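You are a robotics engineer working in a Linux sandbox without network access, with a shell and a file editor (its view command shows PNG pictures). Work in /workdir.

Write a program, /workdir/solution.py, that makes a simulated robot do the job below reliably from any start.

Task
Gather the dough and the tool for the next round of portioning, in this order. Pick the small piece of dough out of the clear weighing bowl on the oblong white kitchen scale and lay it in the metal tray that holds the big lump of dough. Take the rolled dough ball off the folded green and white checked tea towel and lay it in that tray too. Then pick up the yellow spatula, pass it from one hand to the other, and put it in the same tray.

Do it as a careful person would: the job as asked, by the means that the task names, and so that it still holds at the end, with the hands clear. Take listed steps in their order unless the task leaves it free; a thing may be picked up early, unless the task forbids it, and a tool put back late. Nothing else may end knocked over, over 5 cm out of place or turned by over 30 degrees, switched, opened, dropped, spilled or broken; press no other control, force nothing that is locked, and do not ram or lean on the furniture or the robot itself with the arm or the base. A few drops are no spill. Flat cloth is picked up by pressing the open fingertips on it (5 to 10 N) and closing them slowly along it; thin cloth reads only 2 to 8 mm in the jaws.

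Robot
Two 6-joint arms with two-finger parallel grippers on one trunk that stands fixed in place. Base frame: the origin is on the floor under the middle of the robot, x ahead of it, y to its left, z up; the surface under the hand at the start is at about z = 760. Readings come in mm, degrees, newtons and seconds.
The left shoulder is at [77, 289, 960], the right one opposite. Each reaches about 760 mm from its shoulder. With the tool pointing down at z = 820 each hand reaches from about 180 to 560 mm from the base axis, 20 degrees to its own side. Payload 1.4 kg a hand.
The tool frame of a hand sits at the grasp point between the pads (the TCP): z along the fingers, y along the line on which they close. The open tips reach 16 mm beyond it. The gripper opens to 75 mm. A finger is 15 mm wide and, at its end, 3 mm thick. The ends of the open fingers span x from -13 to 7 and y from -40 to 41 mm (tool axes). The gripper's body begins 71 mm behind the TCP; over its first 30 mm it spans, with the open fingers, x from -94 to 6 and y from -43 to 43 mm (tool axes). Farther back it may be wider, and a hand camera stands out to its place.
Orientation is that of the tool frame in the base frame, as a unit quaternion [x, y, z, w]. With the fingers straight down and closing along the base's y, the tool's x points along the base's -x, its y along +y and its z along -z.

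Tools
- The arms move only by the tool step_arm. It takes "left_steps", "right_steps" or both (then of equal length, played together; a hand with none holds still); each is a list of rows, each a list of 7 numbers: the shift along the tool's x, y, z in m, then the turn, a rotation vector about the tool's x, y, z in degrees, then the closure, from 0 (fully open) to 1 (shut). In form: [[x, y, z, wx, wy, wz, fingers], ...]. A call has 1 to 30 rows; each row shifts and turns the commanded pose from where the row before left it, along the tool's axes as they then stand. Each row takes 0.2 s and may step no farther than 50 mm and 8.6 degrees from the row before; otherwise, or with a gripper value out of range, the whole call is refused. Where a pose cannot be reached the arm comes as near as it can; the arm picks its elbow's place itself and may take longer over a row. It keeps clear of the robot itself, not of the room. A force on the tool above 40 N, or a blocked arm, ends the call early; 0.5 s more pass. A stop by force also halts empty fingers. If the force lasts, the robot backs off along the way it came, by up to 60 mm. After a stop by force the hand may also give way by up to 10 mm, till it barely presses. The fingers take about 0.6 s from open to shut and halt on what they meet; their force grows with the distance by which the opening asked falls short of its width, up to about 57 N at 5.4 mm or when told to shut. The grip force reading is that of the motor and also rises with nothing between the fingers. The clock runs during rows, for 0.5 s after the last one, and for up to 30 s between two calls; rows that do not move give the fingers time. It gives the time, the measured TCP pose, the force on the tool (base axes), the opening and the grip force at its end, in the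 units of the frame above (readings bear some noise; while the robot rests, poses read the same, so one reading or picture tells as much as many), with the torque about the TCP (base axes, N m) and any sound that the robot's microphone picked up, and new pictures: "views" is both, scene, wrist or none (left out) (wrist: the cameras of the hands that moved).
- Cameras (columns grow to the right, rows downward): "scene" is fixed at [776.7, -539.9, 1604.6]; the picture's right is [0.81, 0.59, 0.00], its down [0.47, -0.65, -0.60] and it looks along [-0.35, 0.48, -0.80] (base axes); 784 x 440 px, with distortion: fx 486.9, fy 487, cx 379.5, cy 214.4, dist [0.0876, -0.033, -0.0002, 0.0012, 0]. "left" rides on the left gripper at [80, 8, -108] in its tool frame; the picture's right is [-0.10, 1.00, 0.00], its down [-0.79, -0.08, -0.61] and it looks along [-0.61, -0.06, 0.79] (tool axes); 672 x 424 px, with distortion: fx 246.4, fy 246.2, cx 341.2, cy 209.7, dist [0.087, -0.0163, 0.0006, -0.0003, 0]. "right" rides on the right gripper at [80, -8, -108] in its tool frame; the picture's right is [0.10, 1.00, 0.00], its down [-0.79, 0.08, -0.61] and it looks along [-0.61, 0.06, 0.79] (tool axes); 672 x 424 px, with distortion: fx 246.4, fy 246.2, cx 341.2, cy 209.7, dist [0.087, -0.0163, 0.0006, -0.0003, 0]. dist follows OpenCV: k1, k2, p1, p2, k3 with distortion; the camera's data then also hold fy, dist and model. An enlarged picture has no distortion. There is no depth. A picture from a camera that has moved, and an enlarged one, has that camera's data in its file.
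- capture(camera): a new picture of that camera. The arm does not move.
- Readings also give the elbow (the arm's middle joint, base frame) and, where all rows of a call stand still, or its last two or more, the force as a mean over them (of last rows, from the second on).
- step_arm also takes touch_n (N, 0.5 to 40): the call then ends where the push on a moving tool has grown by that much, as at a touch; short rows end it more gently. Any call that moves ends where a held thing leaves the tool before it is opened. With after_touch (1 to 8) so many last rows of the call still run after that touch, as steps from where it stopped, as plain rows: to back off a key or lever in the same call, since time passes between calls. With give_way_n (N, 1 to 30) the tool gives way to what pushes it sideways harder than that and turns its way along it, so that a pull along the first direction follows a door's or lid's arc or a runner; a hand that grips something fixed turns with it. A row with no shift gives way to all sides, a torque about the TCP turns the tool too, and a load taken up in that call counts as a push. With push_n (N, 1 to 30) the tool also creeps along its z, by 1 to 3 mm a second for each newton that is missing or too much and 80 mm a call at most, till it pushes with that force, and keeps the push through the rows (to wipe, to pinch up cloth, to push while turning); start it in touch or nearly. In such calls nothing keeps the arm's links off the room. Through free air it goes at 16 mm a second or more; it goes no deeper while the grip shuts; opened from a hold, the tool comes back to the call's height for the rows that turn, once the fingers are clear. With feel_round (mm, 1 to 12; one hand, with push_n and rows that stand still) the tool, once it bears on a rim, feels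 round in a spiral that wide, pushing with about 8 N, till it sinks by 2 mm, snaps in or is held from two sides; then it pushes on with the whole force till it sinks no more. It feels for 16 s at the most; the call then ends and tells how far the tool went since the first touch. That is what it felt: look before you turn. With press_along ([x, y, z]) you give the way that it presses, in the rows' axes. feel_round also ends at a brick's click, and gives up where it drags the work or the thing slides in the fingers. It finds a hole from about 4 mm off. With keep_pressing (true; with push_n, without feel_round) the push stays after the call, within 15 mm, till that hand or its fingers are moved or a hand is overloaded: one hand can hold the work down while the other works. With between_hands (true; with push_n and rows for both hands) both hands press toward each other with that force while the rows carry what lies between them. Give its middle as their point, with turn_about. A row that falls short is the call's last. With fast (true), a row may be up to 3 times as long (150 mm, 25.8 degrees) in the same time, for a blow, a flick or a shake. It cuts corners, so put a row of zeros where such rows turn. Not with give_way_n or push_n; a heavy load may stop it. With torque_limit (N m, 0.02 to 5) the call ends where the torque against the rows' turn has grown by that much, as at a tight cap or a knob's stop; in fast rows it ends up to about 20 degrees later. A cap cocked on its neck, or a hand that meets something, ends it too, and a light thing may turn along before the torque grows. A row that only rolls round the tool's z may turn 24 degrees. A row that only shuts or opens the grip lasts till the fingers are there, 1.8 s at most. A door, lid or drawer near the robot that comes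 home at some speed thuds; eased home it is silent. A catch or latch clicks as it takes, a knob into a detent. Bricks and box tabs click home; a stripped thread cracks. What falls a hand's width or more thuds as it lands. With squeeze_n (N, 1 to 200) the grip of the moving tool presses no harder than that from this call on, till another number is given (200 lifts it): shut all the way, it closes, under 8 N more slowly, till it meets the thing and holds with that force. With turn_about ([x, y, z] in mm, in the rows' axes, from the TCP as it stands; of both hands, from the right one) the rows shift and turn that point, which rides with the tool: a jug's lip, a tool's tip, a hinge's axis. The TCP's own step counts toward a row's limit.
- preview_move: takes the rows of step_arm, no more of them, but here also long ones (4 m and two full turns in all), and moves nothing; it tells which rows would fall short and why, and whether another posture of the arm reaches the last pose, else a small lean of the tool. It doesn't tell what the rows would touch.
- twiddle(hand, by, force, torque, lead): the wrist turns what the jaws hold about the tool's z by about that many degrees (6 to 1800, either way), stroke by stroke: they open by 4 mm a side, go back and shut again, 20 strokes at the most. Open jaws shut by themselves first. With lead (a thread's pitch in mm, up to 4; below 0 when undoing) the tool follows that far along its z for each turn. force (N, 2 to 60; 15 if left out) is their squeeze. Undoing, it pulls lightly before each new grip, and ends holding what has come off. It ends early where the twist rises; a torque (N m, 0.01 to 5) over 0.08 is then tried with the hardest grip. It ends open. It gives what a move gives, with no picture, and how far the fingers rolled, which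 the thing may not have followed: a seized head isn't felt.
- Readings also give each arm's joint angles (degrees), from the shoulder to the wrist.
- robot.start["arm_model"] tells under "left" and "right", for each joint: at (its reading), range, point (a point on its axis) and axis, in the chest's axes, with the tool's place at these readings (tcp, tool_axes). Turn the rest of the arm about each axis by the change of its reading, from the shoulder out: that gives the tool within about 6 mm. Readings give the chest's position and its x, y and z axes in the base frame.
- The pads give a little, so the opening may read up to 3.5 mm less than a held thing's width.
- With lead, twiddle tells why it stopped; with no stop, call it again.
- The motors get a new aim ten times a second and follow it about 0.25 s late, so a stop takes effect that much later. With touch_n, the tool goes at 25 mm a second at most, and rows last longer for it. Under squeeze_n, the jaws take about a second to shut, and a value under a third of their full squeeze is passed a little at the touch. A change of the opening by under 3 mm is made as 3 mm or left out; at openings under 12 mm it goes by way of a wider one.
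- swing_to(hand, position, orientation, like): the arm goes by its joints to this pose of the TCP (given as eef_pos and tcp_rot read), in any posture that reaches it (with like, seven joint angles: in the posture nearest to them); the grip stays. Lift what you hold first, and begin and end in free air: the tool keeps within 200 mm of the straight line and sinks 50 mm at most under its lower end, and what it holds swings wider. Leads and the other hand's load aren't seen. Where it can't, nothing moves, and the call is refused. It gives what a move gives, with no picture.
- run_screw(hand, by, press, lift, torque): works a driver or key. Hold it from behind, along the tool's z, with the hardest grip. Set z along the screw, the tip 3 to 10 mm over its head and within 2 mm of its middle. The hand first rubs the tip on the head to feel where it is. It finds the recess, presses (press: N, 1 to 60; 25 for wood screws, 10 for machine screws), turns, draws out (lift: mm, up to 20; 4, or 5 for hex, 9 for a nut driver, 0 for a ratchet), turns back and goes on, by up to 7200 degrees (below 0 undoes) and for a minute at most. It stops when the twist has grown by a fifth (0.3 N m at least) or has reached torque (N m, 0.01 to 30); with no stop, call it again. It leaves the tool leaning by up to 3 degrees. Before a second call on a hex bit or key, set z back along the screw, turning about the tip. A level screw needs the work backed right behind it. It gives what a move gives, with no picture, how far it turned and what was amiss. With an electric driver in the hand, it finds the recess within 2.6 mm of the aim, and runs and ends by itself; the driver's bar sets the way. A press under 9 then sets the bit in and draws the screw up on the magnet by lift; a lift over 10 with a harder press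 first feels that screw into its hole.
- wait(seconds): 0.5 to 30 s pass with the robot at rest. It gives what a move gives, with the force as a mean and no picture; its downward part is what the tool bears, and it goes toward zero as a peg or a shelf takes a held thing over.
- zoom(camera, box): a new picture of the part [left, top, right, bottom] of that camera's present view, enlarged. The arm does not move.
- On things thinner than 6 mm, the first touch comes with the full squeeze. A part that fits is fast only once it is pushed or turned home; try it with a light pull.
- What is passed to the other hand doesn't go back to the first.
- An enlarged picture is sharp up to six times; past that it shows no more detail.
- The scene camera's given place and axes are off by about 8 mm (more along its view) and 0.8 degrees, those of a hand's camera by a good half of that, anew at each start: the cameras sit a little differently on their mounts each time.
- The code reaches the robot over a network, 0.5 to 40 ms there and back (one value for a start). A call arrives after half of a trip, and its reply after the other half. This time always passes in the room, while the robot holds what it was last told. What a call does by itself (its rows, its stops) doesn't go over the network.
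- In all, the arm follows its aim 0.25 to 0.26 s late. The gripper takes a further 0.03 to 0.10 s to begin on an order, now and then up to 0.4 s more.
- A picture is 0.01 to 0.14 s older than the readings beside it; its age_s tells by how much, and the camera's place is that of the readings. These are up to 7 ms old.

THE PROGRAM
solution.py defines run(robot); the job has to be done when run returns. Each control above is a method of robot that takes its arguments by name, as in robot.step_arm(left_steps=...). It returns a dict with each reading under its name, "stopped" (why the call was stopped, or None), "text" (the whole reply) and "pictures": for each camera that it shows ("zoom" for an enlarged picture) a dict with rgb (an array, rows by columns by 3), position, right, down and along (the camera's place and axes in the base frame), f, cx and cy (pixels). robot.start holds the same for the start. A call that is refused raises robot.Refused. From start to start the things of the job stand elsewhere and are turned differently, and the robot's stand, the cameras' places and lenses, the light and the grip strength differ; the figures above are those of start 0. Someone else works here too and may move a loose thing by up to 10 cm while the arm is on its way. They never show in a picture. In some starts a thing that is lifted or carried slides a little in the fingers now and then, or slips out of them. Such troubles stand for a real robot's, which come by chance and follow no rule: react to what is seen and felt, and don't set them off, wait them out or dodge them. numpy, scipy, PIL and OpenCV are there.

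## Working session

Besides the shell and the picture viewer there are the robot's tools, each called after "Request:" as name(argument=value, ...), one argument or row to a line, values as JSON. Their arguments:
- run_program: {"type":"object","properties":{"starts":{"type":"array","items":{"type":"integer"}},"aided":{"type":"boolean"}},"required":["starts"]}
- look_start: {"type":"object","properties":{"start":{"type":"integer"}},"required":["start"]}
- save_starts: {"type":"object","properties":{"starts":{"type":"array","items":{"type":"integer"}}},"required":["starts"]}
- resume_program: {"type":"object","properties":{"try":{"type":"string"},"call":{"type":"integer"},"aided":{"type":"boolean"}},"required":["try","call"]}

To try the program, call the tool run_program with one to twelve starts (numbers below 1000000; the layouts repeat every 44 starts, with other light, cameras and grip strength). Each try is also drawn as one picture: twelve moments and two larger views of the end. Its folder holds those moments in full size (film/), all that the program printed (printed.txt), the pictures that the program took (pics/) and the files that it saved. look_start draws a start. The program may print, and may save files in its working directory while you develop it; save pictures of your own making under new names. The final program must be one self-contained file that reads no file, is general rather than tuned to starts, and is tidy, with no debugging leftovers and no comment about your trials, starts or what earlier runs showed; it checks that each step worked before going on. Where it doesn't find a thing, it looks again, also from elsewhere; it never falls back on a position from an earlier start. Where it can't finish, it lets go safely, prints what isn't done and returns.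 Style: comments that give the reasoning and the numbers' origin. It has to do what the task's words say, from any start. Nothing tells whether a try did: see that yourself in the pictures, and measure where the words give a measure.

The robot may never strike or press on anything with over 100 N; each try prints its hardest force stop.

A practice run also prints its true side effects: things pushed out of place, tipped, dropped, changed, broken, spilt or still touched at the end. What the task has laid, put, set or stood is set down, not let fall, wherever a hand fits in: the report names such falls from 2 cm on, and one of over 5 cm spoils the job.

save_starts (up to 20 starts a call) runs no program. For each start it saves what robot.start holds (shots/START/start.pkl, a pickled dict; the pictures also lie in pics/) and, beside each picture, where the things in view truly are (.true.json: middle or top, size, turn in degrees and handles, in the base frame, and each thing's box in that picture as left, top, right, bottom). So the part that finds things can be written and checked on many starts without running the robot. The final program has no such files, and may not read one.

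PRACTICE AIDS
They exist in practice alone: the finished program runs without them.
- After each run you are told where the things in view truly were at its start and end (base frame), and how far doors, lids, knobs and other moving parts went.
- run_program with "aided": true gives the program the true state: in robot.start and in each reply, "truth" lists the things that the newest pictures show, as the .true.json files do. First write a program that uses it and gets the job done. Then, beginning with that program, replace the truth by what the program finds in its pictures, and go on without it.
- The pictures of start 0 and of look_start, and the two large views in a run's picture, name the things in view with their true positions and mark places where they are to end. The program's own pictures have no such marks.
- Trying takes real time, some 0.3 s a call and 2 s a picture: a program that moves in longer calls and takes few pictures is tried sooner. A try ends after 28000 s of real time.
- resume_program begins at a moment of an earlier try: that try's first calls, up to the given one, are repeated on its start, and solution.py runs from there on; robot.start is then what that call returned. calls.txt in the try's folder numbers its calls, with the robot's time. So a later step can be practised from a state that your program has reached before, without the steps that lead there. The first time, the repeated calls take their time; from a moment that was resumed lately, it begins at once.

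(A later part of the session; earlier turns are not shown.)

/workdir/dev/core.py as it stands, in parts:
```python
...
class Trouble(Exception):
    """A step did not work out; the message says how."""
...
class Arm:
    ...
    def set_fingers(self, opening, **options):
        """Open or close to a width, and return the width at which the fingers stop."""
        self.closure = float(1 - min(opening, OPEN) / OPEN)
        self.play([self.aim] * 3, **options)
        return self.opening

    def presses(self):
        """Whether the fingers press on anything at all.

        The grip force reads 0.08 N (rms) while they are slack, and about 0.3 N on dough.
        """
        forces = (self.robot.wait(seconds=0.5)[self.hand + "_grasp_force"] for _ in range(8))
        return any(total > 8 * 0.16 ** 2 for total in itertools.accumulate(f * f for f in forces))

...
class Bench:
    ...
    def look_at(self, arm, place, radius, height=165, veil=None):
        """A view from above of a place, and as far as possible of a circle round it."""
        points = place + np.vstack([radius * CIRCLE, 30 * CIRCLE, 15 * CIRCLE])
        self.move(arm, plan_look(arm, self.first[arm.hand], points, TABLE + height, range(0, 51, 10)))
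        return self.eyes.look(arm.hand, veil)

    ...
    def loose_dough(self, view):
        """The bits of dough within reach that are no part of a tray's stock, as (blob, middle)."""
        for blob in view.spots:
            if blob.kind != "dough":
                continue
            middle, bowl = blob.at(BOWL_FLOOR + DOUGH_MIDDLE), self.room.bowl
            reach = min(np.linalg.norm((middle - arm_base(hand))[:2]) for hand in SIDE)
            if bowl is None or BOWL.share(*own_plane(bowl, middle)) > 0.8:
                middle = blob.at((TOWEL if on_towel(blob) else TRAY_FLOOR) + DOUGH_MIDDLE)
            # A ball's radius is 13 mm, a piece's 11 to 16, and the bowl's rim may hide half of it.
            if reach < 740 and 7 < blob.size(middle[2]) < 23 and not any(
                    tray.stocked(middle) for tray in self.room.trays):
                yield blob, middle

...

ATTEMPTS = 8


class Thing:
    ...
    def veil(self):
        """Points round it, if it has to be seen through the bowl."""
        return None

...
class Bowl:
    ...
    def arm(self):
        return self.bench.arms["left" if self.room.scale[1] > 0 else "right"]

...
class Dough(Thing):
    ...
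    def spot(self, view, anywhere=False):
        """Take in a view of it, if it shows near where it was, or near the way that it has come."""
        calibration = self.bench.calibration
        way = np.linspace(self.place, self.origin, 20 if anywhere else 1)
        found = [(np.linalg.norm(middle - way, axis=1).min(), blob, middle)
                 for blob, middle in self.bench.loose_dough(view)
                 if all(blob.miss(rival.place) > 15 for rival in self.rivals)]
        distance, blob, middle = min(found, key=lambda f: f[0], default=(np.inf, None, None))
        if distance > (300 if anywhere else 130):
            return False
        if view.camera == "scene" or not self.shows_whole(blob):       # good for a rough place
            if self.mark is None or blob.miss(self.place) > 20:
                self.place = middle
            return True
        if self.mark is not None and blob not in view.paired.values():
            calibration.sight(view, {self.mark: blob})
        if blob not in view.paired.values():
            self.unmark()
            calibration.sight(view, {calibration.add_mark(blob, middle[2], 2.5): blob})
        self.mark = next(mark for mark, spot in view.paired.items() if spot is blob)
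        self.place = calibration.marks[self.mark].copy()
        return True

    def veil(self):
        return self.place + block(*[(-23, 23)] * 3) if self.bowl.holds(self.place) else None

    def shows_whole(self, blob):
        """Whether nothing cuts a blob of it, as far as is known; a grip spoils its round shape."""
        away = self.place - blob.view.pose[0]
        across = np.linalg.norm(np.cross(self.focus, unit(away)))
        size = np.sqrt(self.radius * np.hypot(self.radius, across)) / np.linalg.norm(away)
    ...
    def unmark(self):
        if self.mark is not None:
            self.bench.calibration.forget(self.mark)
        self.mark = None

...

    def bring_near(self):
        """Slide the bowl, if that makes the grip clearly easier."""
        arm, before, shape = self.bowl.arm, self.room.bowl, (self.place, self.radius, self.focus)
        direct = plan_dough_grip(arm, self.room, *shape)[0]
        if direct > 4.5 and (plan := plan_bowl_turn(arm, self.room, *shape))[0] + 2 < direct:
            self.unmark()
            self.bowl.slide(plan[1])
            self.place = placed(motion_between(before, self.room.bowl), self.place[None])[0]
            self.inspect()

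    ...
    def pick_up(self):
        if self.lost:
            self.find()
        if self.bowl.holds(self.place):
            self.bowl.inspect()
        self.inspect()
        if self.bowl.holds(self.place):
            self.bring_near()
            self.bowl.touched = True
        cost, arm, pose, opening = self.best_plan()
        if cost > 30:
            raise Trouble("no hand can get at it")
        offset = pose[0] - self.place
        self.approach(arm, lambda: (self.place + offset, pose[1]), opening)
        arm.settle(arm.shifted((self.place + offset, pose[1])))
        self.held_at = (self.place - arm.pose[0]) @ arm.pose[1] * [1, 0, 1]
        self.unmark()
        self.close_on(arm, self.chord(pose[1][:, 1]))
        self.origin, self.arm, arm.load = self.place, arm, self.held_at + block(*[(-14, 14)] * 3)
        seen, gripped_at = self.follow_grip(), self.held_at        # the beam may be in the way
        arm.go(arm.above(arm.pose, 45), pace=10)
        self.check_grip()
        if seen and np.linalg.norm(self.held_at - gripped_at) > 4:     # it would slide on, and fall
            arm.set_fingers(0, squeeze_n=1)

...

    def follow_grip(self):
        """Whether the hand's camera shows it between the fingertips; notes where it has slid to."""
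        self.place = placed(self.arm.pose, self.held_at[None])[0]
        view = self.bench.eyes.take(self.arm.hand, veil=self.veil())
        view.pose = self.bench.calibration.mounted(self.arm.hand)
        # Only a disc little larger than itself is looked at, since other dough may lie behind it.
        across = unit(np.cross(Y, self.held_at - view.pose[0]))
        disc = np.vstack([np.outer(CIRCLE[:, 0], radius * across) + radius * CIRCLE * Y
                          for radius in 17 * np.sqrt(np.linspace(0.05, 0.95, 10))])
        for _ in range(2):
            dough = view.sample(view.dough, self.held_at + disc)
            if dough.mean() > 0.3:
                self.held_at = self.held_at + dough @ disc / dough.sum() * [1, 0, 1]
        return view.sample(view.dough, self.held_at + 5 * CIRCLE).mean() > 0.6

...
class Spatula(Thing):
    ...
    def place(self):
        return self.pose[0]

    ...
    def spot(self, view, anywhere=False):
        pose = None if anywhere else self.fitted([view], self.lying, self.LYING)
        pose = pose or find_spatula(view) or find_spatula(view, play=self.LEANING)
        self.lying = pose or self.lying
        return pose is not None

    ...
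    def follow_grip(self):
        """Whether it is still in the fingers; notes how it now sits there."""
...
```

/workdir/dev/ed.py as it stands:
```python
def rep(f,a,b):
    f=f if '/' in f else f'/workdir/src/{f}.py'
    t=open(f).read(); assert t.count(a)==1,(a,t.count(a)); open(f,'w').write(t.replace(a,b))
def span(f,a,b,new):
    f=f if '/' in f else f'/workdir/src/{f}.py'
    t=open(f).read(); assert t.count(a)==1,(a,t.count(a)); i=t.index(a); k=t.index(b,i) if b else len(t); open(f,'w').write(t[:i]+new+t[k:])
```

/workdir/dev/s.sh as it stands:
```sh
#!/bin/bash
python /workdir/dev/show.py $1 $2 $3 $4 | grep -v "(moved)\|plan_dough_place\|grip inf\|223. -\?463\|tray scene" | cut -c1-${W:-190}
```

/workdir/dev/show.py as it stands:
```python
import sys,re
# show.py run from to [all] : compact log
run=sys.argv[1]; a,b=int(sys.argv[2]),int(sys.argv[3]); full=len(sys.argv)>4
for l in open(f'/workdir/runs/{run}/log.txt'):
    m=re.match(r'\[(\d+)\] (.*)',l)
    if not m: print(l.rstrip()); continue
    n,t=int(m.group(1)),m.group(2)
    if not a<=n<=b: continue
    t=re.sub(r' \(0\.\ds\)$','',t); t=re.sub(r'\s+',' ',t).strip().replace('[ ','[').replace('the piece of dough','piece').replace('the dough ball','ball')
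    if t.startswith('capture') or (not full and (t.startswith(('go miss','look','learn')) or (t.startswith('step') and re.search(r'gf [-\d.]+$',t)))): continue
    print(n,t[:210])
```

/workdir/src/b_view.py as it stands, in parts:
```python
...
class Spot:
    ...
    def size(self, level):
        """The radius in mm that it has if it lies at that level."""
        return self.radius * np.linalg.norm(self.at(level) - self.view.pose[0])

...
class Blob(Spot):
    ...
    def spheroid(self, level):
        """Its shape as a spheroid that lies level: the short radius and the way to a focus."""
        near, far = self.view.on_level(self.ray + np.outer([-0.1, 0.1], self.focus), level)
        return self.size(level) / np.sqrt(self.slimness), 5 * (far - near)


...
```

```bash
cd /workdir; cat src/g_plan.py
```

```text
# ---------------------------------------------------------------- planning grips and places
# Costs are in mm of missing room, or what is judged to be as bad as that.

def plan_look(arm, own_view, points, level, tilts, lean=0.0, rolls=(0, -60, 60)):
    """The pose at a level from which a hand's camera sees points best: many, near, from above.

    The hand stays on this side of the points, since tall packets stand behind the things.
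    """
    farthest = np.median(np.linalg.norm((points - arm_base(arm.hand))[:, :2], axis=1))
    azimuth, out, tilt, roll = combinations(
        np.arange(-75, 76, 5), np.arange(200, max(farthest, 260), 20), tilts, rolls)
    places = arm_base(arm.hand) * [1, 1, 0] + np.column_stack(
        [out * cos(azimuth), out * sin(azimuth), level + 0 * out])
    poses = places, pointing(arm.hand, places, tilt, lean, roll)
    cameras = chained(poses, arm.calibration.mounted(arm.hand))
    away = points - cameras[0][:, None]
    shown = own_view.shows(placed(own_view.pose, away @ cameras[1]))
    shown &= ~behind_beam(cameras[0], points)
    # The errors of an unrolled hand are known best, so a roll has to gain a third.
    worth = (shown * -away[..., 2] / (away ** 2).sum(-1)).sum(1) / (1 + abs(roll) / 180)
    allowed = (arm.spare(poses) > 3) & ((places[:, 0] > 240) | (abs(places[:, 1]) > 480))
    return picked(poses, np.where(allowed, worth, -1).argmax())


PAD = np.array([-0.5, 0.0, 9.0])       # where dough sits best: its middle 7 mm in from the tips
DOUGH_RELEASE = 46.0                   # it bulges round the fingers' edges, and would catch on them
TIP_CORNERS = np.array([[-4.0, 0, TIP], [6.5, 0, TIP]])
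STILL = np.zeros(3), np.eye(3)


def plan_dough_grip(arm, room, middle, radius, focus, motion=STILL):
    """The best pose and opening for taking a bit of dough, as (cost, pose, opening).

    Far out the fingers have to tilt to reach, and then the palm comes near the bowl's rim.
    With a motion, the cost is what it would be once the dough and all round it have so moved.
    """
    heading, tilt, bank = combinations(np.arange(-120, 121, 5), np.arange(-36, 67, 3),
                                       np.arange(-20, 21, 5))
    x, y, _ = motion[1].T @ (placed(motion, middle[None])[0] - arm_base(arm.hand))
    rots = turn(Z, atan2(y, x) + heading) @ turn(X, bank) @ turn(Y, -tilt) @ DOWN
    closing = rots[:, :, 1]
    # Lengthwise or askew, a piece needs more opening and may twist out. Leave 7 mm a side.
    extra = 2 * (np.hypot(radius, closing @ focus) - radius)
    opening = 2 * radius + extra + 14
    # The tips must stay off the floor, or they drag: at most 8.5 mm under the middle, 6.5 on
    # cloth. Tilted tips reach lower, so the dough then sits less deep, towards their corner.
    sunk = ((6.5 if room.level(middle) == TOWEL else 8.5) - (opening / 2 + 2.6) * abs(closing[:, 2])
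            + (rots[:, 2] @ (TIP_CORNERS - TIP_CORNERS[1]).T).min(1))
    inward = (PAD - TIP_CORNERS[1]) / 7
    depth = (sunk / (rots[:, 2] @ inward).clip(0.1)).clip(None, 7)
    poses = middle - rotated(rots, TIP_CORNERS[1] + np.outer(depth, inward)), rots
    costs = (strain(arm, chained(motion, poses)) + 0.02 * abs(tilt) + 0.05 * abs(bank)
             + 0.004 * abs(heading) + 0.3 * extra + 0.3 * (7 - depth) ** 2)
    # The last look, from 28 mm higher, should show all of it.
    cameras = chained(poses, arm.calibration.mounted(arm.hand))[0] + 28 * Z
    costs += 5 * behind_beam(cameras, middle + radius * CIRCLE[::3]).any(1)
    best, cost = cheapest(costs, lambda i: room.crowding(arm, picked(poses, i), opening[i]))
    return (cost, None, None) if best is None else (cost, picked(poses, best), opening[best])


RIM_OPENING = 50.0
RIM_GRIP = np.array([-6.0, 0.0, -1.0])         # the middle of a finger's width, 17 mm from its tip


def motion_between(lie, goal):
    return chained(level_pose(goal, 0), undone(level_pose(lie, 0)))


def drawn_in(arm, room, yaw):
    """The bowl's lie 30 mm nearer to an arm. It still stands firm: the plate's radius is 53."""
    return np.r_[room.scale[:2] + 30 * unit(arm_base(arm.hand)[:2] - room.scale[:2]), yaw]


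def plan_bowl_turn(arm, room, *dough):
    """The lie of the bowl, drawn in and turned, that makes dough easiest to take: (cost, lie)."""
    best = np.inf, None
    for angle in sorted(range(-105, 106, 15), key=abs):
        lie, cost = drawn_in(arm, room, room.scale[2] + angle), 0.04 * abs(angle)
        if cost < best[0]:
            cost += plan_dough_grip(arm, room, *dough, motion_between(room.bowl, lie))[0]
        best = min(best, (cost, lie), key=lambda plan: plan[0])
    return best


def plan_stroke(arm, room, goal):
    """How to slide the bowl by its rim as far as one grip allows on the way to a lie.

    It is turned while drawn in, where more of the rim is within reach. Returns the tool's pose
    in the bowl's frame, the move of the tool that lifts it off the rim, and the lies to go through.
    """
    corners = [drawn_in(arm, room, lie[2]) for lie in (room.bowl, goal)]
    way = [room.bowl]
    for corner in corners * int(abs(goal[2] - room.bowl[2]) > 20) + [goal]:
        parts = int(np.ceil(np.linalg.norm(corner - way[-1]) / 16))
        way += list(np.linspace(way[-1], corner, parts + 1)[1:])
    # The fingers straddle the wall, which leans out by 24 degrees at the sides and 31 at the ends.
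    # They come and go along its slope: along themselves they would meet the rim where it curves.
    which, flip, tilt = combinations(np.arange(0, len(BOWL.points), 2), [-90, 90],
                                     np.arange(-35, 11, 5))
    rim = np.column_stack([BOWL.points[which], np.full(len(which), BOWL.level)])
    walls = turn(Z, BOWL.normals[which])
    walls = walls @ turn(Y, atan2((walls[:, :, 0] * rim).sum(1), 205))
    rots = walls @ turn(Z, flip) @ turn(Y, tilt) @ DOWN
    grips, rises = (rim - rots @ RIM_GRIP, rots), 45 * rotated(inverse(rots), walls[:, :, 2])
    poses = [chained(level_pose(lie, 0), grips) for lie in way]
    strains = np.array([np.maximum(strain(arm, pose), strain(arm, chained(pose, (rises, STILL[1]))))
                        for pose in poses])
    covered = np.minimum(np.linalg.norm(np.diff(way, axis=0), axis=1).cumsum(), 200)
    costs = (np.maximum.accumulate(strains)[1:] + 0.04 * abs(tilt + 15)
             + 0.2 * (200 - covered[:, None]))
    best, _ = cheapest(costs.min(0), lambda i: room.crowding(arm, picked(poses[0], i), RIM_OPENING))
    if best is None:
        raise Trouble("the bowl's rim is out of reach")
    return picked(grips, best), (rises[best], STILL[1]), way[1:costs[:, best].argmin() + 2]


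def plan_dough_place(arm, room, tray, held_at, keep_free):
    """The best pose for laying down dough, held at a point of the tool, as (cost, pose)."""
    spots = placed(level_pose(tray.lie, TRAY_FLOOR + DOUGH_MIDDLE + 3.5), np.column_stack(
        combinations(*[np.arange(-100.0, 101, 10)] * 2, [0.0])))
    space = room.space(spots)
    if keep_free is not None:
        space = np.minimum(space, np.linalg.norm(spots[:, None] - keep_free, axis=2).min(1))
    which, tilt, roll = combinations(np.flatnonzero(space > 16), np.arange(0, 61, 5),
                                     np.arange(-60, 61, 30))
    if not len(which):
        return np.inf, None
    rots = pointing(arm.hand, spots[which], tilt, 0.0, roll)
    poses = spots[which] - rots @ held_at, rots
    costs = (strain(arm, poses) + 0.03 * tilt + 0.1 * steepness(rots[:, :, 1])
             + 0.2 * (40 - space[which]).clip(0) + 0.003 * np.linalg.norm(
                 poses[0] - arm.pose[0], axis=1))
    best, cost = cheapest(costs, lambda i: room.crowding(arm, picked(poses, i), DOUGH_RELEASE))
    return cost, None if best is None else picked(poses, best)


# The handle is free from -16 to 64. One hand takes it by the blade, which is about the centre
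# of mass, the other by the ring. Both close on its sides, one from each face of the spatula.
BY_BLADE, BY_RING = 0.0, 48.0
WIDE_PARTS = SPATULA[abs(SPATULA[:, 1]) > 7]
CLAMP = np.vstack([points[points[:, 2] > -30] for points in (finger(12, 1), finger(12, -1))])
HANDLE_OPENING, STANDOFF = 36.0, 55.0
TIP_MIDDLE = np.array([1.0, 0.0, TIP])
OVER = turn(X, 180.0)


def backed(poses, distance):
    return poses[0] - distance * poses[1][..., 2], poses[1]


def handle_grips(along, yaw, tilt, lean, depth):
    """Tool poses in the spatula's frame: from above, with the tips depth past the handle's middle."""
    rots = turn(X, lean) @ turn(Z, yaw) @ turn(Y, tilt) @ DOWN
    # A tip is 10 mm wide; tilted or leant, its lowest corner is what counts.
    rise = 5 * abs(sin(tilt)) + 9 * abs(sin(lean)) - depth
    return np.column_stack([along + 0 * rise, 0 * rise, rise]) - rots @ TIP_MIDDLE, rots


def leeway(grips, points):
    """How far the fingers, shut on the handle in each of some grips, stay from points."""
    return cKDTree(points).query(placed(grips, CLAMP))[0].min(-1)


def plan_spatula_grip(arm, room, lying, along, yaw):
    """The best grip for taking the spatula up, as (cost, tool pose in the spatula's frame)."""
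    tilt, lean = combinations(np.arange(-30, 51, 5), np.arange(-15, 16, 5))
    grips = handle_grips(along, yaw + 0 * tilt, tilt, lean, 3.5)
    poses = chained(lying, grips)
    costs = (strain(arm, poses) + 0.05 * abs(tilt) + 0.4 * abs(lean)
             + 0.5 * (7 - leeway(grips, WIDE_PARTS)).clip(0))
    # The tips are meant to touch, so judge the room from a little higher.
    best, cost = cheapest(costs, lambda i: room.crowding(
        arm, (poses[0][i] + 3 * Z, poses[1][i]), HANDLE_OPENING))
    return cost, None if best is None else picked(grips, best)


def plan_spatula_press(arm, room, lying):
    """The best way to put the shut fingertips on the spatula, as (cost, tool pose in its frame)."""
    along, across, yaw, tilt = combinations(np.arange(-75.0, 80, 15), [-10, 0, 10],
                                            np.arange(0, 360, 15), np.arange(-20, 41, 10))
    rots = turn(Z, yaw) @ turn(Y, tilt) @ DOWN
    presses = np.column_stack([along, across, 0 * along]) - rots @ TIP_MIDDLE, rots
    poses = chained(lying, presses)
    edge = np.where(along < -25, 20, 6) - abs(across)  # the blade is the easiest to hit
    costs = strain(arm, poses) + 0.05 * abs(tilt) + np.where(edge > 0, 0.2 * (20 - edge), np.inf)
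    best, cost = cheapest(costs, lambda i: room.crowding(arm, picked(poses, i), 0.0))
    return cost, None if best is None else picked(presses, best)


def spatula_beds(room, tray):
    """The poses in which the spatula fits on the tray's bare floor, and their costs."""
    x, y, yaw = combinations(*[np.arange(-104.0, 105, 13)] * 2, np.arange(0, 360, 15))
    beds = chained(level_pose(tray.lie, TRAY_FLOOR + 3.5),
                   (np.column_stack([x, y, 0 * x]), turn(Z, yaw)))
    outline = placed(beds, SPATULA[SPATULA[:, 2] < -3])
    inside = tray.holds(outline.reshape(-1, 3)).reshape(outline.shape[:2])
    space = (inside * room.space(outline)).min(1)
    return picked(beds, space > 3), 0.3 * (20 - space[space > 3]).clip(0)


def plan_spatula_place(arm, room, beds, grip):
    """The best pose of the hand for laying the spatula down, as (cost, pose).

    Held from below, it is laid face down. Far out the hand has to lean, and sets the blade
    down on an edge, which leaves it 10 mm to tip at the most.
    """
    if not len(beds[1]):
        return np.inf, None
    which, roll = combinations(np.arange(len(beds[1])), np.arange(-30, 31, 10))
    lying = chained(picked(beds[0], which), (np.zeros(3), turn(X, roll + 180 * (grip[1][2, 2] > 0))))
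    tips = np.column_stack(combinations([-4, 6.5], [-13, 13], [TIP]))
    blade = np.column_stack(combinations([-50], [-20, 20], [-2.5, 2.5]))
    lowest = placed(lying, np.vstack([placed(grip, tips), blade]))[..., 2].min(1)
    poses = chained((lying[0] + np.outer(TRAY_FLOOR - lowest, Z), lying[1]), grip)
    costs = strain(arm, poses) + beds[1][which] + 0.12 * abs(roll)
    best, cost = cheapest(costs, lambda i: room.crowding(arm, (poses[0][i] + 3 * Z, poses[1][i]), 20.0))
    return cost, None if best is None else picked(poses, best)


def taking_grips(giving):
    """Grips from the other face, with the tips 5 mm past the handle, as (cost, grip).

    One camera tells the distance to 5 mm only, so the fingers keep as far as they can from the
    blade, the ring and, with 4 mm more, the giving fingers.
    """
    face = np.zeros(3), OVER if giving[1][2, 2] < 0 else np.eye(3)
    along = np.arange(-8.0, 60, 2)
    for yaw, tilt in itertools.product([0, 180], range(-20, 41, 10)):
        grips = chained(face, handle_grips(along, yaw + 0 * along, tilt + 0 * along, 0 * along, 8.5))
        free = np.minimum(leeway(grips, WIDE_PARTS), leeway(grips, placed(giving, CLAMP)) - 4)
        grip = picked(grips, free.argmax())
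        # The camera sees 90 mm of the spatula on its own side of the fingers, 170 mm beyond.
        blind = grip[0][0] > 20 and grip[1][0, 0] < 0
        if free.max() > 8:
            yield 0.02 * abs(tilt) + 0.4 * max(15 - free.max(), 0) + blind, grip


def plan_meeting(giver, taker, room, giving, taking):
    """Where the hands meet, face to face in front of the robot: (cost, the spatula's pose)."""
    x, y, z, swing, dip, spin = combinations(
        np.arange(300, 501, 50), np.arange(-120, 121, 60), [100, 135, 170],
        *[np.arange(-40, 41, 20)] * 2, np.arange(0, 360, 30))
    rots = turn(Z, swing) @ turn(X, dip - 90 * SIDE[giver.hand]) @ turn(Z, spin)
    meetings = np.column_stack([x, y, TABLE + z]), rots @ OVER if giving[1][2, 2] > 0 else rots
    costs = 0.02 * (z - 100) + 0.01 * (abs(swing) + abs(dip)) + 0.005 * (abs(y) + abs(x - 350))
    stops = [(arm, backed(grip, back)) for arm, grip in ((giver, giving), (taker, taking))
             for back in (0, STANDOFF)]
    for arm, grip in stops:
        left = np.isfinite(costs)
        if left.any():
            costs[left] += strain(arm, chained(picked(meetings, left), grip), least=4)

    def crowding(i):                   # with 25 mm to spare below, since the hands swing in
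        lower = meetings[0][i] - 25 * Z, meetings[1][i]
        return (10 - room.gap(placed(lower, SPATULA)).min(1)).clip(0) + sum(
            room.crowding(arm, chained(lower, grip), OPEN) for arm, grip in stops)

    best, cost = cheapest(costs, crowding)
    return cost, None if best is None else picked(meetings, best)


def plan_pass(room, beds, givings):
    """The best of some (cost, giver, taker, giving grip), with all that follows from it.

    Returns the giver, its grip, the taker's grip and the spatula's pose where they meet.
    """
    options = [(cost + more, giver, taker, giving, taking) for cost, giver, taker, giving in givings
               if giving is not None for more, taking in taking_grips(giving)]
    least, best = np.inf, None
    for cost, giver, taker, giving, taking in sorted(options, key=lambda option: option[0]):
        if cost + 2 < least:           # no meeting is free, so don't hunt for gains under 2
            cost += plan_spatula_place(taker, room, beds, taking)[0]
        if cost + 2 < least:
            more, meeting = plan_meeting(giver, taker, room, giving, taking)
            if cost + more < least:
                least, best = cost + more, (giver, giving, taking, meeting)
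    if least > 30:
        raise Trouble("the hands can't both pass the spatula on and reach the tray with it")
    return best
```

```bash
cd /workdir; cp -r src src_bak5; cd dev; cat > /tmp/e1.py <<'EOF'
from ed import *
span('i_job','        if seen and np.linalg.norm(self.held_at - gripped_at) > 4:','    def follow_grip(self):\n        """Whether the hand\'s camera','''        if seen and np.linalg.norm(self.held_at - gripped_at) > 3:     # it would slide on, and fall
            self.pinch(arm, self.dented_to - FINGER_STEP)

    def close_on(self, arm, chord):
        """Close the fingers to a width: told to shut, even with 1 N, they would flatten it.

        They come in steps, as a quick move dents it deeper than they end up. They aim for a dent
        of 4.5 mm, allowing for a piece held askew to turn and get narrower, and past an old dent.
        """
        last = min(1.5 * self.radius + 0.25 * chord - 4.5, self.dented_to - FINGER_STEP)
        for width in np.arange(max(last, 13) + FINGER_STEP, chord + 4, 4.5)[::-1]:
            arm.set_fingers(width, squeeze_n=200)
        self.pinch(arm, max(last, 13))

    def pinch(self, arm, width):
        """Go to a width, and on until the fingers press. With the least squeeze they don't overshoot."""
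        for target in np.arange(width, 9, -FINGER_STEP):
            self.dented_to = min(arm.set_fingers(target, squeeze_n=1), target)
            if arm.presses():
                break

''')
rep('i_job','''ATTEMPTS = 8
''','''ATTEMPTS = 8
FINGER_STEP = 3.6                      # safely more than the 3 mm that the fingers move at the least
''')
span('i_job','        self.unmark()\n        for height in (250, 290, 200):','    def bring_near','''        self.unmark()
        self.lost = True
        for height in (250, 290, 200):
            view = self.bench.look_at(arm, self.place, 70, height, self.veil())
            if self.spot(view):        # if it never shows whole, the looks on the way down must do
                self.lost = False
                if self.mark in view.paired:
                    self.radius, self.focus = view.paired[self.mark].spheroid(self.place[2])
                    return
        if self.lost:
            raise Trouble("it doesn't show where it was")

''')
rep('h_bench','''            # A ball's radius is 13 mm, a piece's 11 to 16, and the bowl's rim may hide half of it.
            if reach < 740 and 7 < blob.size(middle[2]) < 23 and not any(''','''            # A ball's radius is 13 mm, a piece's 11 to 16. The bowl's rim may hide half of it,
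            # and a grip may spread it.
            if reach < 740 and 7 < blob.size(middle[2]) < 27 and not any(''')
EOF
python /tmp/e1.py; cd ..; cat src/e_eyes.py src/b_view.py
```

```text
# ---------------------------------------------------------------- looking

# The beam that carries the arms overhangs the table.
BEAM_FRONT, BEAM_END, BEAM_TOP = 157.0, 433.0, 853.0
BEAM = block((-76, BEAM_FRONT), (-BEAM_END, BEAM_END), (787, BEAM_TOP), step=25)


def off_beam(points):
    """How far points are from the beam or the space under it; below 0, how deep they are in."""
    beyond = np.stack([points[..., 0] - BEAM_FRONT, abs(points[..., 1]) - BEAM_END,
                       points[..., 2] - BEAM_TOP], -1)
    return np.linalg.norm(beyond.clip(0), axis=-1) + beyond.max(-1).clip(None, 0)


def behind_beam(cameras, points):
    """Whether the beam hides, or all but hides, each point from each of some places above."""
    away = cameras[:, None] - points
    return off_beam(points + away * (BEAM_TOP - points[:, 2:]) / away[..., 2:]) < 6


def on_towel(spot):
    """Whether green checks show on a ring round a bit of dough."""
    rings = spot.at(TOWEL + DOUGH_MIDDLE) + np.vstack([25 * CIRCLE, 30 * CIRCLE, 35 * CIRCLE])
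    return spot.view.sample(spot.view.green, rings).mean() > 0.1


def in_company(spot):
    """Whether a bit of dough is one of several, as are the balls in their tray."""
    place = spot.at(TRAY_FLOOR + DOUGH_MIDDLE)
    return sum(s.kind == "dough" and s.miss(place) < 90 for s in spot.view.spots) >= 3


class Eyes:
    """Takes the pictures and keeps the calibration up to date with them."""

    def __init__(self, robot, calibration, arms):
        self.robot, self.calibration, self.arms = robot, calibration, arms
        self.white = {name: white_of(p["rgb"]) for name, p in robot.start["pictures"].items()}

    def take(self, camera, picture=None, veil=None):
        """A new view (or one of a picture just taken), not yet used for the calibration."""
        picture = picture or self.robot.capture(camera=camera)["pictures"][camera]
        joints = self.arms[camera].joints if camera in self.arms else None
        view = View(camera, joints, picture, self.white[camera])
        view.pose = self.calibration.camera(view)
        for hand, arm in self.arms.items():
            if camera in (hand, "scene"):
                for part in hand_parts(arm.opening):
                    view.cover(view.hidden, placed(arm.pose, part))
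        view.cover(view.hidden, BEAM)
        if veil is not None:
            view.unveil(veil)
        view.spots = dough_blobs(view) + towel_checks(view)
        return view

    def look(self, camera, veil=None):
        view = self.take(camera, veil=veil)
        self.calibration.sight(view)
        return view

    def refreshed(self, views):
        """Earlier views, placed by the calibration as it now stands."""
        for view in views:
            view.pose = self.calibration.camera(view)
        return views

    def learn(self, view):
        """Use a view of the undisturbed table, and make landmarks of what is new in it."""
        calibration = self.calibration
        view.pose = calibration.camera(view)
        rough = view.camera != "scene" and calibration.doubt(view.camera) > 2.5
        spatula = find_spatula(view, play=(5, 5, 20, 30, 30, 20) if rough else (1, 1, 20, 30, 30, 4))
        if spatula is not None and view.shows(placed(spatula, SPATULA_ENDS)).all():
            rays = unit((placed(spatula, SPATULA_ENDS) - view.pose[0]) @ view.pose[1])
            view.spots += [Spot(kind, view, ray) for kind, ray in zip(("blade", "ring"), rays)]
        calibration.sight(view)
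        if view.camera != "scene" and len(view.paired) < 2:
            return
        new = {}
        for spot in view.spots:
            level = self.level_of(spot)
            known = calibration.marks[[kind == spot.kind for kind in calibration.kinds]]
            if spot.whole and level and (spot.miss(known) > 16).all():
                new[calibration.add_mark(spot, *level)] = spot
        if new:
            calibration.sight(view, new)

    @staticmethod
    def level_of(spot):
        """A spot's level and the doubt in it, if its kind and surroundings tell them."""
        if spot.kind == "check":
            return TOWEL - 6, 2.0       # the cloth's middle lies lower than its folds
        if spot.kind != "dough":
            return SPATULA_LEVEL + SPATULA_ENDS[int(spot.kind == "ring"), 2], 0.8
        level = TRAY_FLOOR + DOUGH_MIDDLE
        if spot.slimness > 1.3 or not 11 < spot.size(level) < 16.5:
            return None
        if on_towel(spot):
            return TOWEL + DOUGH_MIDDLE, 1.5
        return (level, 1.0) if in_company(spot) else None

    def find_fingertips(self, views):
        """Fix the camera's place on its hand by the open fingers, which stay dark in all views."""
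        view, hand = views[0], views[0].camera
        brightest = np.max([v.grey / np.percentile(v.grey, 85) for v in views], 0).clip(0, 0.7)
        for sign in (-1, 1):
            view.pose = self.calibration.mounted(hand)
            points = finger(OPEN, sign)
            end = points[points[:, 2] > -12]
            tip = end[end[:, 2] > 5].mean(0)
            # The finger's end as it should look, drawn eight times as fine, and sought 24 px round.
            corner = view.pixels(tip).astype(int) - [14, 20]
            outline = cv2.convexHull(((view.pixels(end) - corner + 0.5) * 8).astype("i"))
            drawing = cv2.fillConvexPoly(np.ones((256, 224), np.float32), outline, 0)
            drawing = cv2.resize(drawing, (28, 32), interpolation=cv2.INTER_AREA)
            left, top = corner - 24
            window = brightest[top:top + 80, left:left + 76].astype(np.float32)
            match = cv2.matchTemplate(window, drawing, cv2.TM_CCOEFF_NORMED)
            _, likeness, _, best = cv2.minMaxLoc(ndimage.zoom(match, 193 / 49))
            if likeness > 0.8:
                seen = view.rays(view.pixels(tip) + np.array(best) / 4 - 24)[0]
                self.calibration.sight_own(hand, tip, seen)
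        self.refreshed(views)


# ---------------------------------------------------------------- pictures

def white_of(rgb):
    """The camera's colour cast, from the bright, nearly grey pixels of table, floor and trays."""
    pixels = rgb.reshape(-1, 3).astype(np.float32)
    high, low = pixels.max(1), pixels.min(1)
    grey = pixels[(high > 80) & (high < 245) & (high - low < 0.22 * high)]
    return np.median(grey / grey.mean(1, keepdims=True), 0) if len(grey) else np.ones(3, "f")


def camera_pose(picture):
    axes = np.column_stack([picture["right"], picture["down"], picture["along"]])
    return np.array(picture["position"], float), Rotation.from_matrix(axes).as_matrix()


class View:
    """A picture sorted by colour, with its camera's name and pose and the arm's joints."""

    def __init__(self, camera, joints, picture, white):
        self.camera, self.joints, self.pose = camera, joints, camera_pose(picture)
        self.spots, self.paired = [], {}       # what may be a landmark, and which one it is
        self.f = picture["f"]
        self.lens = np.array([[self.f, 0, picture["cx"]],
                              [0, picture.get("fy") or self.f, picture["cy"]], [0, 0, 1]])
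        self.distortion = np.array(picture.get("dist", np.zeros(5)), float)
        rgb = cv2.GaussianBlur(picture["rgb"] / (255 * white), (0, 0), 0.7).astype(np.float32)
        self.grey = rgb.mean(2)
        self.hue, self.saturation, value = cv2.split(cv2.cvtColor(rgb, cv2.COLOR_RGB2HSV))
        # After white balance dough has a hue of 42-50, the spatula 56-62, the towel's checks
        # 120-135, and wood under 35. Dough has a saturation of 0.45 and its reflections half
        # of that. The others vary with glare, so they end where they lose a share of their own.
        lit = value > 0.13
        warmth = self.warmth = self.saturation * (lit & (self.hue > 35) & (self.hue < 70))
        lemon = cv2.GaussianBlur(warmth ** 2 * (self.hue - 53.5), (0, 0), 2) > 0
        self.dough = ndimage.binary_opening(~lemon & (warmth > 0.27), np.ones((3, 3)))
        self.yellow = lemon & (warmth > np.maximum(0.25, 0.55 * ndimage.maximum_filter(warmth, 7)))
        green = self.saturation * (lit & (abs(self.hue - 125) < 22))
        self.green = green > np.maximum(0.2, 0.7 * ndimage.maximum_filter(green, 15))
        self.hidden = np.ones_like(lit)        # the picture's border and what the hands cover
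        self.hidden[2:-2, 2:-2] = False
        self.veiled = np.zeros_like(lit)       # where the bowl's wall may be in the way

    def rays(self, pixels):
        """Unit rays in the camera's frame through pixels (column, row)."""
        flat = cv2.undistortPoints(np.reshape(pixels, (-1, 1, 2)).astype(float),
                                   self.lens, self.distortion)[:, 0]
        return unit(np.column_stack([flat, np.ones(len(flat))]))

    def on_level(self, rays, z):
        """Where rays meet the level z. Those that never do end far away."""
        rays = rays @ self.pose[1].T
        return self.pose[0] + rays * ((z - self.pose[0][2]) / np.minimum(rays[..., 2:], -0.01))

    def pixels(self, points):
        """Where points show. Those behind the camera come out far off the picture."""
        local = (points - self.pose[0]) @ self.pose[1]
        flat = local[..., :2] / np.maximum(local[..., 2:], 0.3 * abs(local[..., :2]).sum(
            -1, keepdims=True) + 1e-6)
        r2 = np.minimum((flat ** 2).sum(-1, keepdims=True), 3.0)
        flat = flat * (1 + self.distortion[0] * r2 + self.distortion[1] * r2 ** 2)
        return flat * self.lens.diagonal()[:2] + self.lens[:2, 2]

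    def sample(self, image, points, outside=0.0):
        """An image's values where points show."""
        columns, rows = np.moveaxis(self.pixels(points), -1, 0)
        return ndimage.map_coordinates(image.astype(np.float32), [rows, columns], order=1,
                                       cval=outside)

    def shows(self, points):
        return self.sample(self.hidden, points, outside=1.0) < 0.5

    def cover(self, mask, points):
        """Mark what a convex body covers."""
        points = points[(points - self.pose[0]) @ self.pose[1][:, 2] > 10]
        if len(points):
            hull = cv2.convexHull(self.pixels(points).astype("i"))
            cv2.fillConvexPoly(mask.view(np.uint8), hull, 1)
            cv2.polylines(mask.view(np.uint8), [hull], True, 1, thickness=3)

    def unveil(self, points):
        """Look for dough among points of the bowl, whose wall pales it and whose rim cuts it."""
        self.cover(self.veiled, points)
        pale = self.warmth > np.maximum(0.085, 0.5 * ndimage.maximum_filter(self.warmth, 5))
        pale = ndimage.binary_opening(pale & self.veiled & ~self.yellow, np.ones((3, 3)))
        self.dough = self.dough & ~self.veiled | ndimage.binary_closing(pale, np.ones((3, 3)), 6)


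class Spot:
    """Something seen in a picture: its kind and the ray through its middle."""

    def __init__(self, kind, view, ray):
        self.kind, self.view, self.ray = kind, view, ray
        self.radius, self.slimness, self.whole = 1.0, 1.0, True

    def at(self, level):
        return self.view.on_level(self.ray, level)

    def size(self, level):
        """The radius in mm that it has if it lies at that level."""
        return self.radius * np.linalg.norm(self.at(level) - self.view.pose[0])

    def miss(self, points):
        """By how much its ray misses points."""
        origin, rot = self.view.pose
        return np.linalg.norm(np.cross(points - origin, rot @ self.ray), axis=-1)


class Blob(Spot):
    """A patch of one colour, with its radius as an angle and its shape."""

    def __init__(self, kind, view, where, cutting):
        rays = view.rays(np.column_stack(where[::-1]))
        weight = rays[:, 2] ** 3                 # a pixel's solid angle, times f squared
        super().__init__(kind, view, unit(weight @ rays))
        self.radius = np.sqrt(weight.sum() / np.pi) / view.f
        off = rays - np.outer(rays @ self.ray, self.ray)
        spread, axes = np.linalg.eigh((off.T * weight) @ off / weight.sum())
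        short, long = 2 * np.sqrt(spread[1:] + 1e-9)     # the half axes of an ellipse like it
        self.slimness, self.focus = long / short, axes[:, 2] * np.sqrt(long ** 2 - short ** 2)
        self.cut = cutting[where].any()
        self.whole = self.radius ** 2 > 0.92 * short * long and not self.cut

    def spheroid(self, level):
        """Its shape as a spheroid that lies level: the short radius and the way to a focus."""
        near, far = self.view.on_level(self.ray + np.outer([-0.1, 0.1], self.focus), level)
        return self.size(level) / np.sqrt(self.slimness), 5 * (far - near)


def patches(mask, least):
    labels, _ = ndimage.label(mask)
    found = ndimage.value_indices(labels, ignore_value=0).values()
    return [where for where in found if len(where[0]) >= least]


def dough_blobs(view):
    """The patches of dough; the packets' yellows are redder, paler or stronger."""
    return [Blob("dough", view, where, view.hidden)
            for where in patches(ndimage.binary_fill_holes(view.dough), 30)
            if view.veiled[where].all() or 41 < np.median(view.hue[where]) < 51
            and 0.3 < np.median(view.saturation[where]) < 0.58]


def towel_checks(view):
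    """The towel's dark squares, about 20 mm wide."""
    cutting = view.hidden | ndimage.binary_dilation(view.dough | view.yellow, iterations=3)
    blobs = [Blob("check", view, where, cutting)
             for where in patches(ndimage.binary_opening(view.green), 20)]
    return [b for b in blobs if b.slimness < 2.2 and 6 < b.size(TOWEL) < 15]
Traceback (most recent call last):
  File "/tmp/e1.py", line 1, in <module>
    from ed import *
ModuleNotFoundError: No module named 'ed'
```

```bash
cd /workdir; dev/s.sh 043_start35 0 60 | grep -v "step\|miss" | head -70
```

```text
16 fit tray right reach 125 -> [602. 182. 2.5] 0.34
16 fit tray right reach 125 -> [631. 150. 71.5] 0.25
16 fit tray right reach 125 -> [614. 154. 4.5] 0.23
16 fit tray right reach 125 -> [605. 171. 4.5] 0.30
16 fit tray left reach 125 -> [596. 314. -1.5] 0.20
16 fit tray left reach 125 -> [596. 167. 2.5] 0.27
16 fit tray left reach 125 -> [603. 169. 3.] 0.36
16 fit tray left reach 125 -> [609. 169. 2.] 0.35
18 fit tray right reach 125 -> [602. 182. 2.5] 0.34
18 fit tray right reach 125 -> [631. 150. 71.5] 0.25
18 fit tray right reach 125 -> [614. 154. 4.5] 0.23
18 fit tray right reach 125 -> [605. 171. 4.5] 0.30
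18 fit tray left reach 125 -> [596. 314. -1.5] 0.20
18 fit tray left reach 125 -> [596. 167. 2.5] 0.27
18 fit tray left reach 125 -> [603. 169. 3.] 0.36
18 fit tray left reach 125 -> [609. 169. 2.] 0.35
20 fit tray right reach 125 -> [601.5 182.7 2.5] 0.34
20 fit tray right reach 125 -> [631.5 151.7 71.5] 0.25
20 fit tray right reach 125 -> [616.5 119.7 5. ] 0.21
20 fit tray right reach 125 -> [604.5 170.7 4.5] 0.30
20 fit tray left reach 125 -> [525.5 -4.3 7.5] 0.23
20 fit tray left reach 125 -> [593.5 167.7 3.5] 0.27
20 fit tray left reach 125 -> [602.5 168.7 3. ] 0.36
20 fit tray left reach 125 -> [608.5 168.7 2.5] 0.34
20 fit tray left reach 125 -> [580.5 169.7 4. ] 0.31
20 fit bowl scene reach 85 -> [661.1 -427.9 37. ] 0.67 [('weighing bowl', [672.0, -429.0, 833.0], -144.0)]
20 plan_pass left give [1. -0. 12.5] take [44.5 -0. -8.6] meet [450. -120. 930.]
22 fit bowl scene reach 100 -> [662.1 -428.9 36.5] 0.66 [('weighing bowl', [672.0, -429.0, 833.0], -144.0)]
22 plan_dough_grip 2.6 right [679.8 -385.1 823.7] tilt 36 q [-10. 66. 42. 31. 6. -2.] radius 13.0 focus [0. 0. 0.] crowd 0.0 open 40
24 spot piece right True mark 33 used True [736.5 -392.5 813.5] err [43.5 -6.5 1.5] size 16.7 slim 1.59
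24 plan_dough_grip 5.4 right [729.3 -395.3 822.1] tilt 51 q [-13. 76. 30. 24. 28. 31.] radius 13.3 focus [-13.7 -11.9 0. ] crowd 0.7 open 42
24 plan_bowl_turn 3.1 [632.7 -422.6 36.5]
24 plan_stroke right [610.7 -355.5 861.7] tilt 28 q [-0. 50. 64. 36. -9. 41.] from [662.1 -428.9 36.5] to [632.7 -422.6 36.5] goal [632.7 -422.6 36.5]
31 fit bowl scene reach 30 -> [660.1 -420.9 39. ] 0.32 [('weighing bowl', [668.0, -421.0, 833.0], -142.0)]
34 fit bowl scene reach 30 -> [636.7 -422.6 36.5] 0.31 [('weighing bowl', [645.0, -423.0, 833.0], -144.0)]
40 fit bowl scene reach 100 -> [632.7 -421.6 36.5] 0.66 [('weighing bowl', [642.0, -423.0, 833.0], -145.0)]
40 plan_dough_grip 2.9 right [700.8 -388.5 820.5] tilt 48 q [-14. 70. 41. 25. 30. 30.] radius 13.3 focus [-13.7 -11.9 0. ] crowd 1.0 open 42
42 spot piece right True mark 34 used True [716.2 -386.8 813.5] err [52.2 -7.8 1.5] size 17.6 slim 1.57
42 plan_dough_grip 10.0 right [708.6 -389.5 824. ] tilt 52 q [-13. 65. 52. 13. 29. 38.] radius 14.1 focus [-14.1 -12.1 0. ] crowd 3.7 open 43
45 spot piece right True mark 34 used False [669.7 -367.9 813.5] err [5.7 11.1 1.5]
49 withdraw
50 fit bowl scene reach 100 -> [632.7 -421.6 36.5] 0.67 [('weighing bowl', [642.0, -423.0, 833.0], -145.0)]
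50 plan_dough_grip 1.9 right [665.1 -371.6 821.5] tilt 39 q [-12. 70. 35. 43. 30. 43.] radius 14.1 focus [-14.1 -12.1 0. ] crowd 0.0 open 42
52 spot piece right True mark 35 used True [663. -380.8 813.5] err [-1. -1.8 1.5] size 15.8 slim 1.56
52 plan_dough_grip 2.8 right [658.6 -382.5 823.9] tilt 33 q [-11. 66. 42. 40. 19. 39.] radius 12.6 focus [-11.4 -10.8 0. ] crowd 0.0 open 40
52 plan_dough_grip 2.8 right [658.6 -382.5 823.9] tilt 33 q [-11. 66. 42. 40. 19. 39.] radius 12.6 focus [-11.4 -10.8 0. ] crowd 0.0 open 40
55 spot piece right True mark 35 used True [662.6 -380.6 813.7] err [-1.4 -1.6 1.7] size 15.1 slim 1.54
57 spot piece right True mark 35 used True [661.5 -379.7 814. ] err [-2.5 -0.7 2. ] size 14.6 slim 1.52
59 spot piece right True mark 35 used True [660.7 -379.5 814.2] err [-3.3 -0.5 2.2] size 14.0 slim 1.41
```

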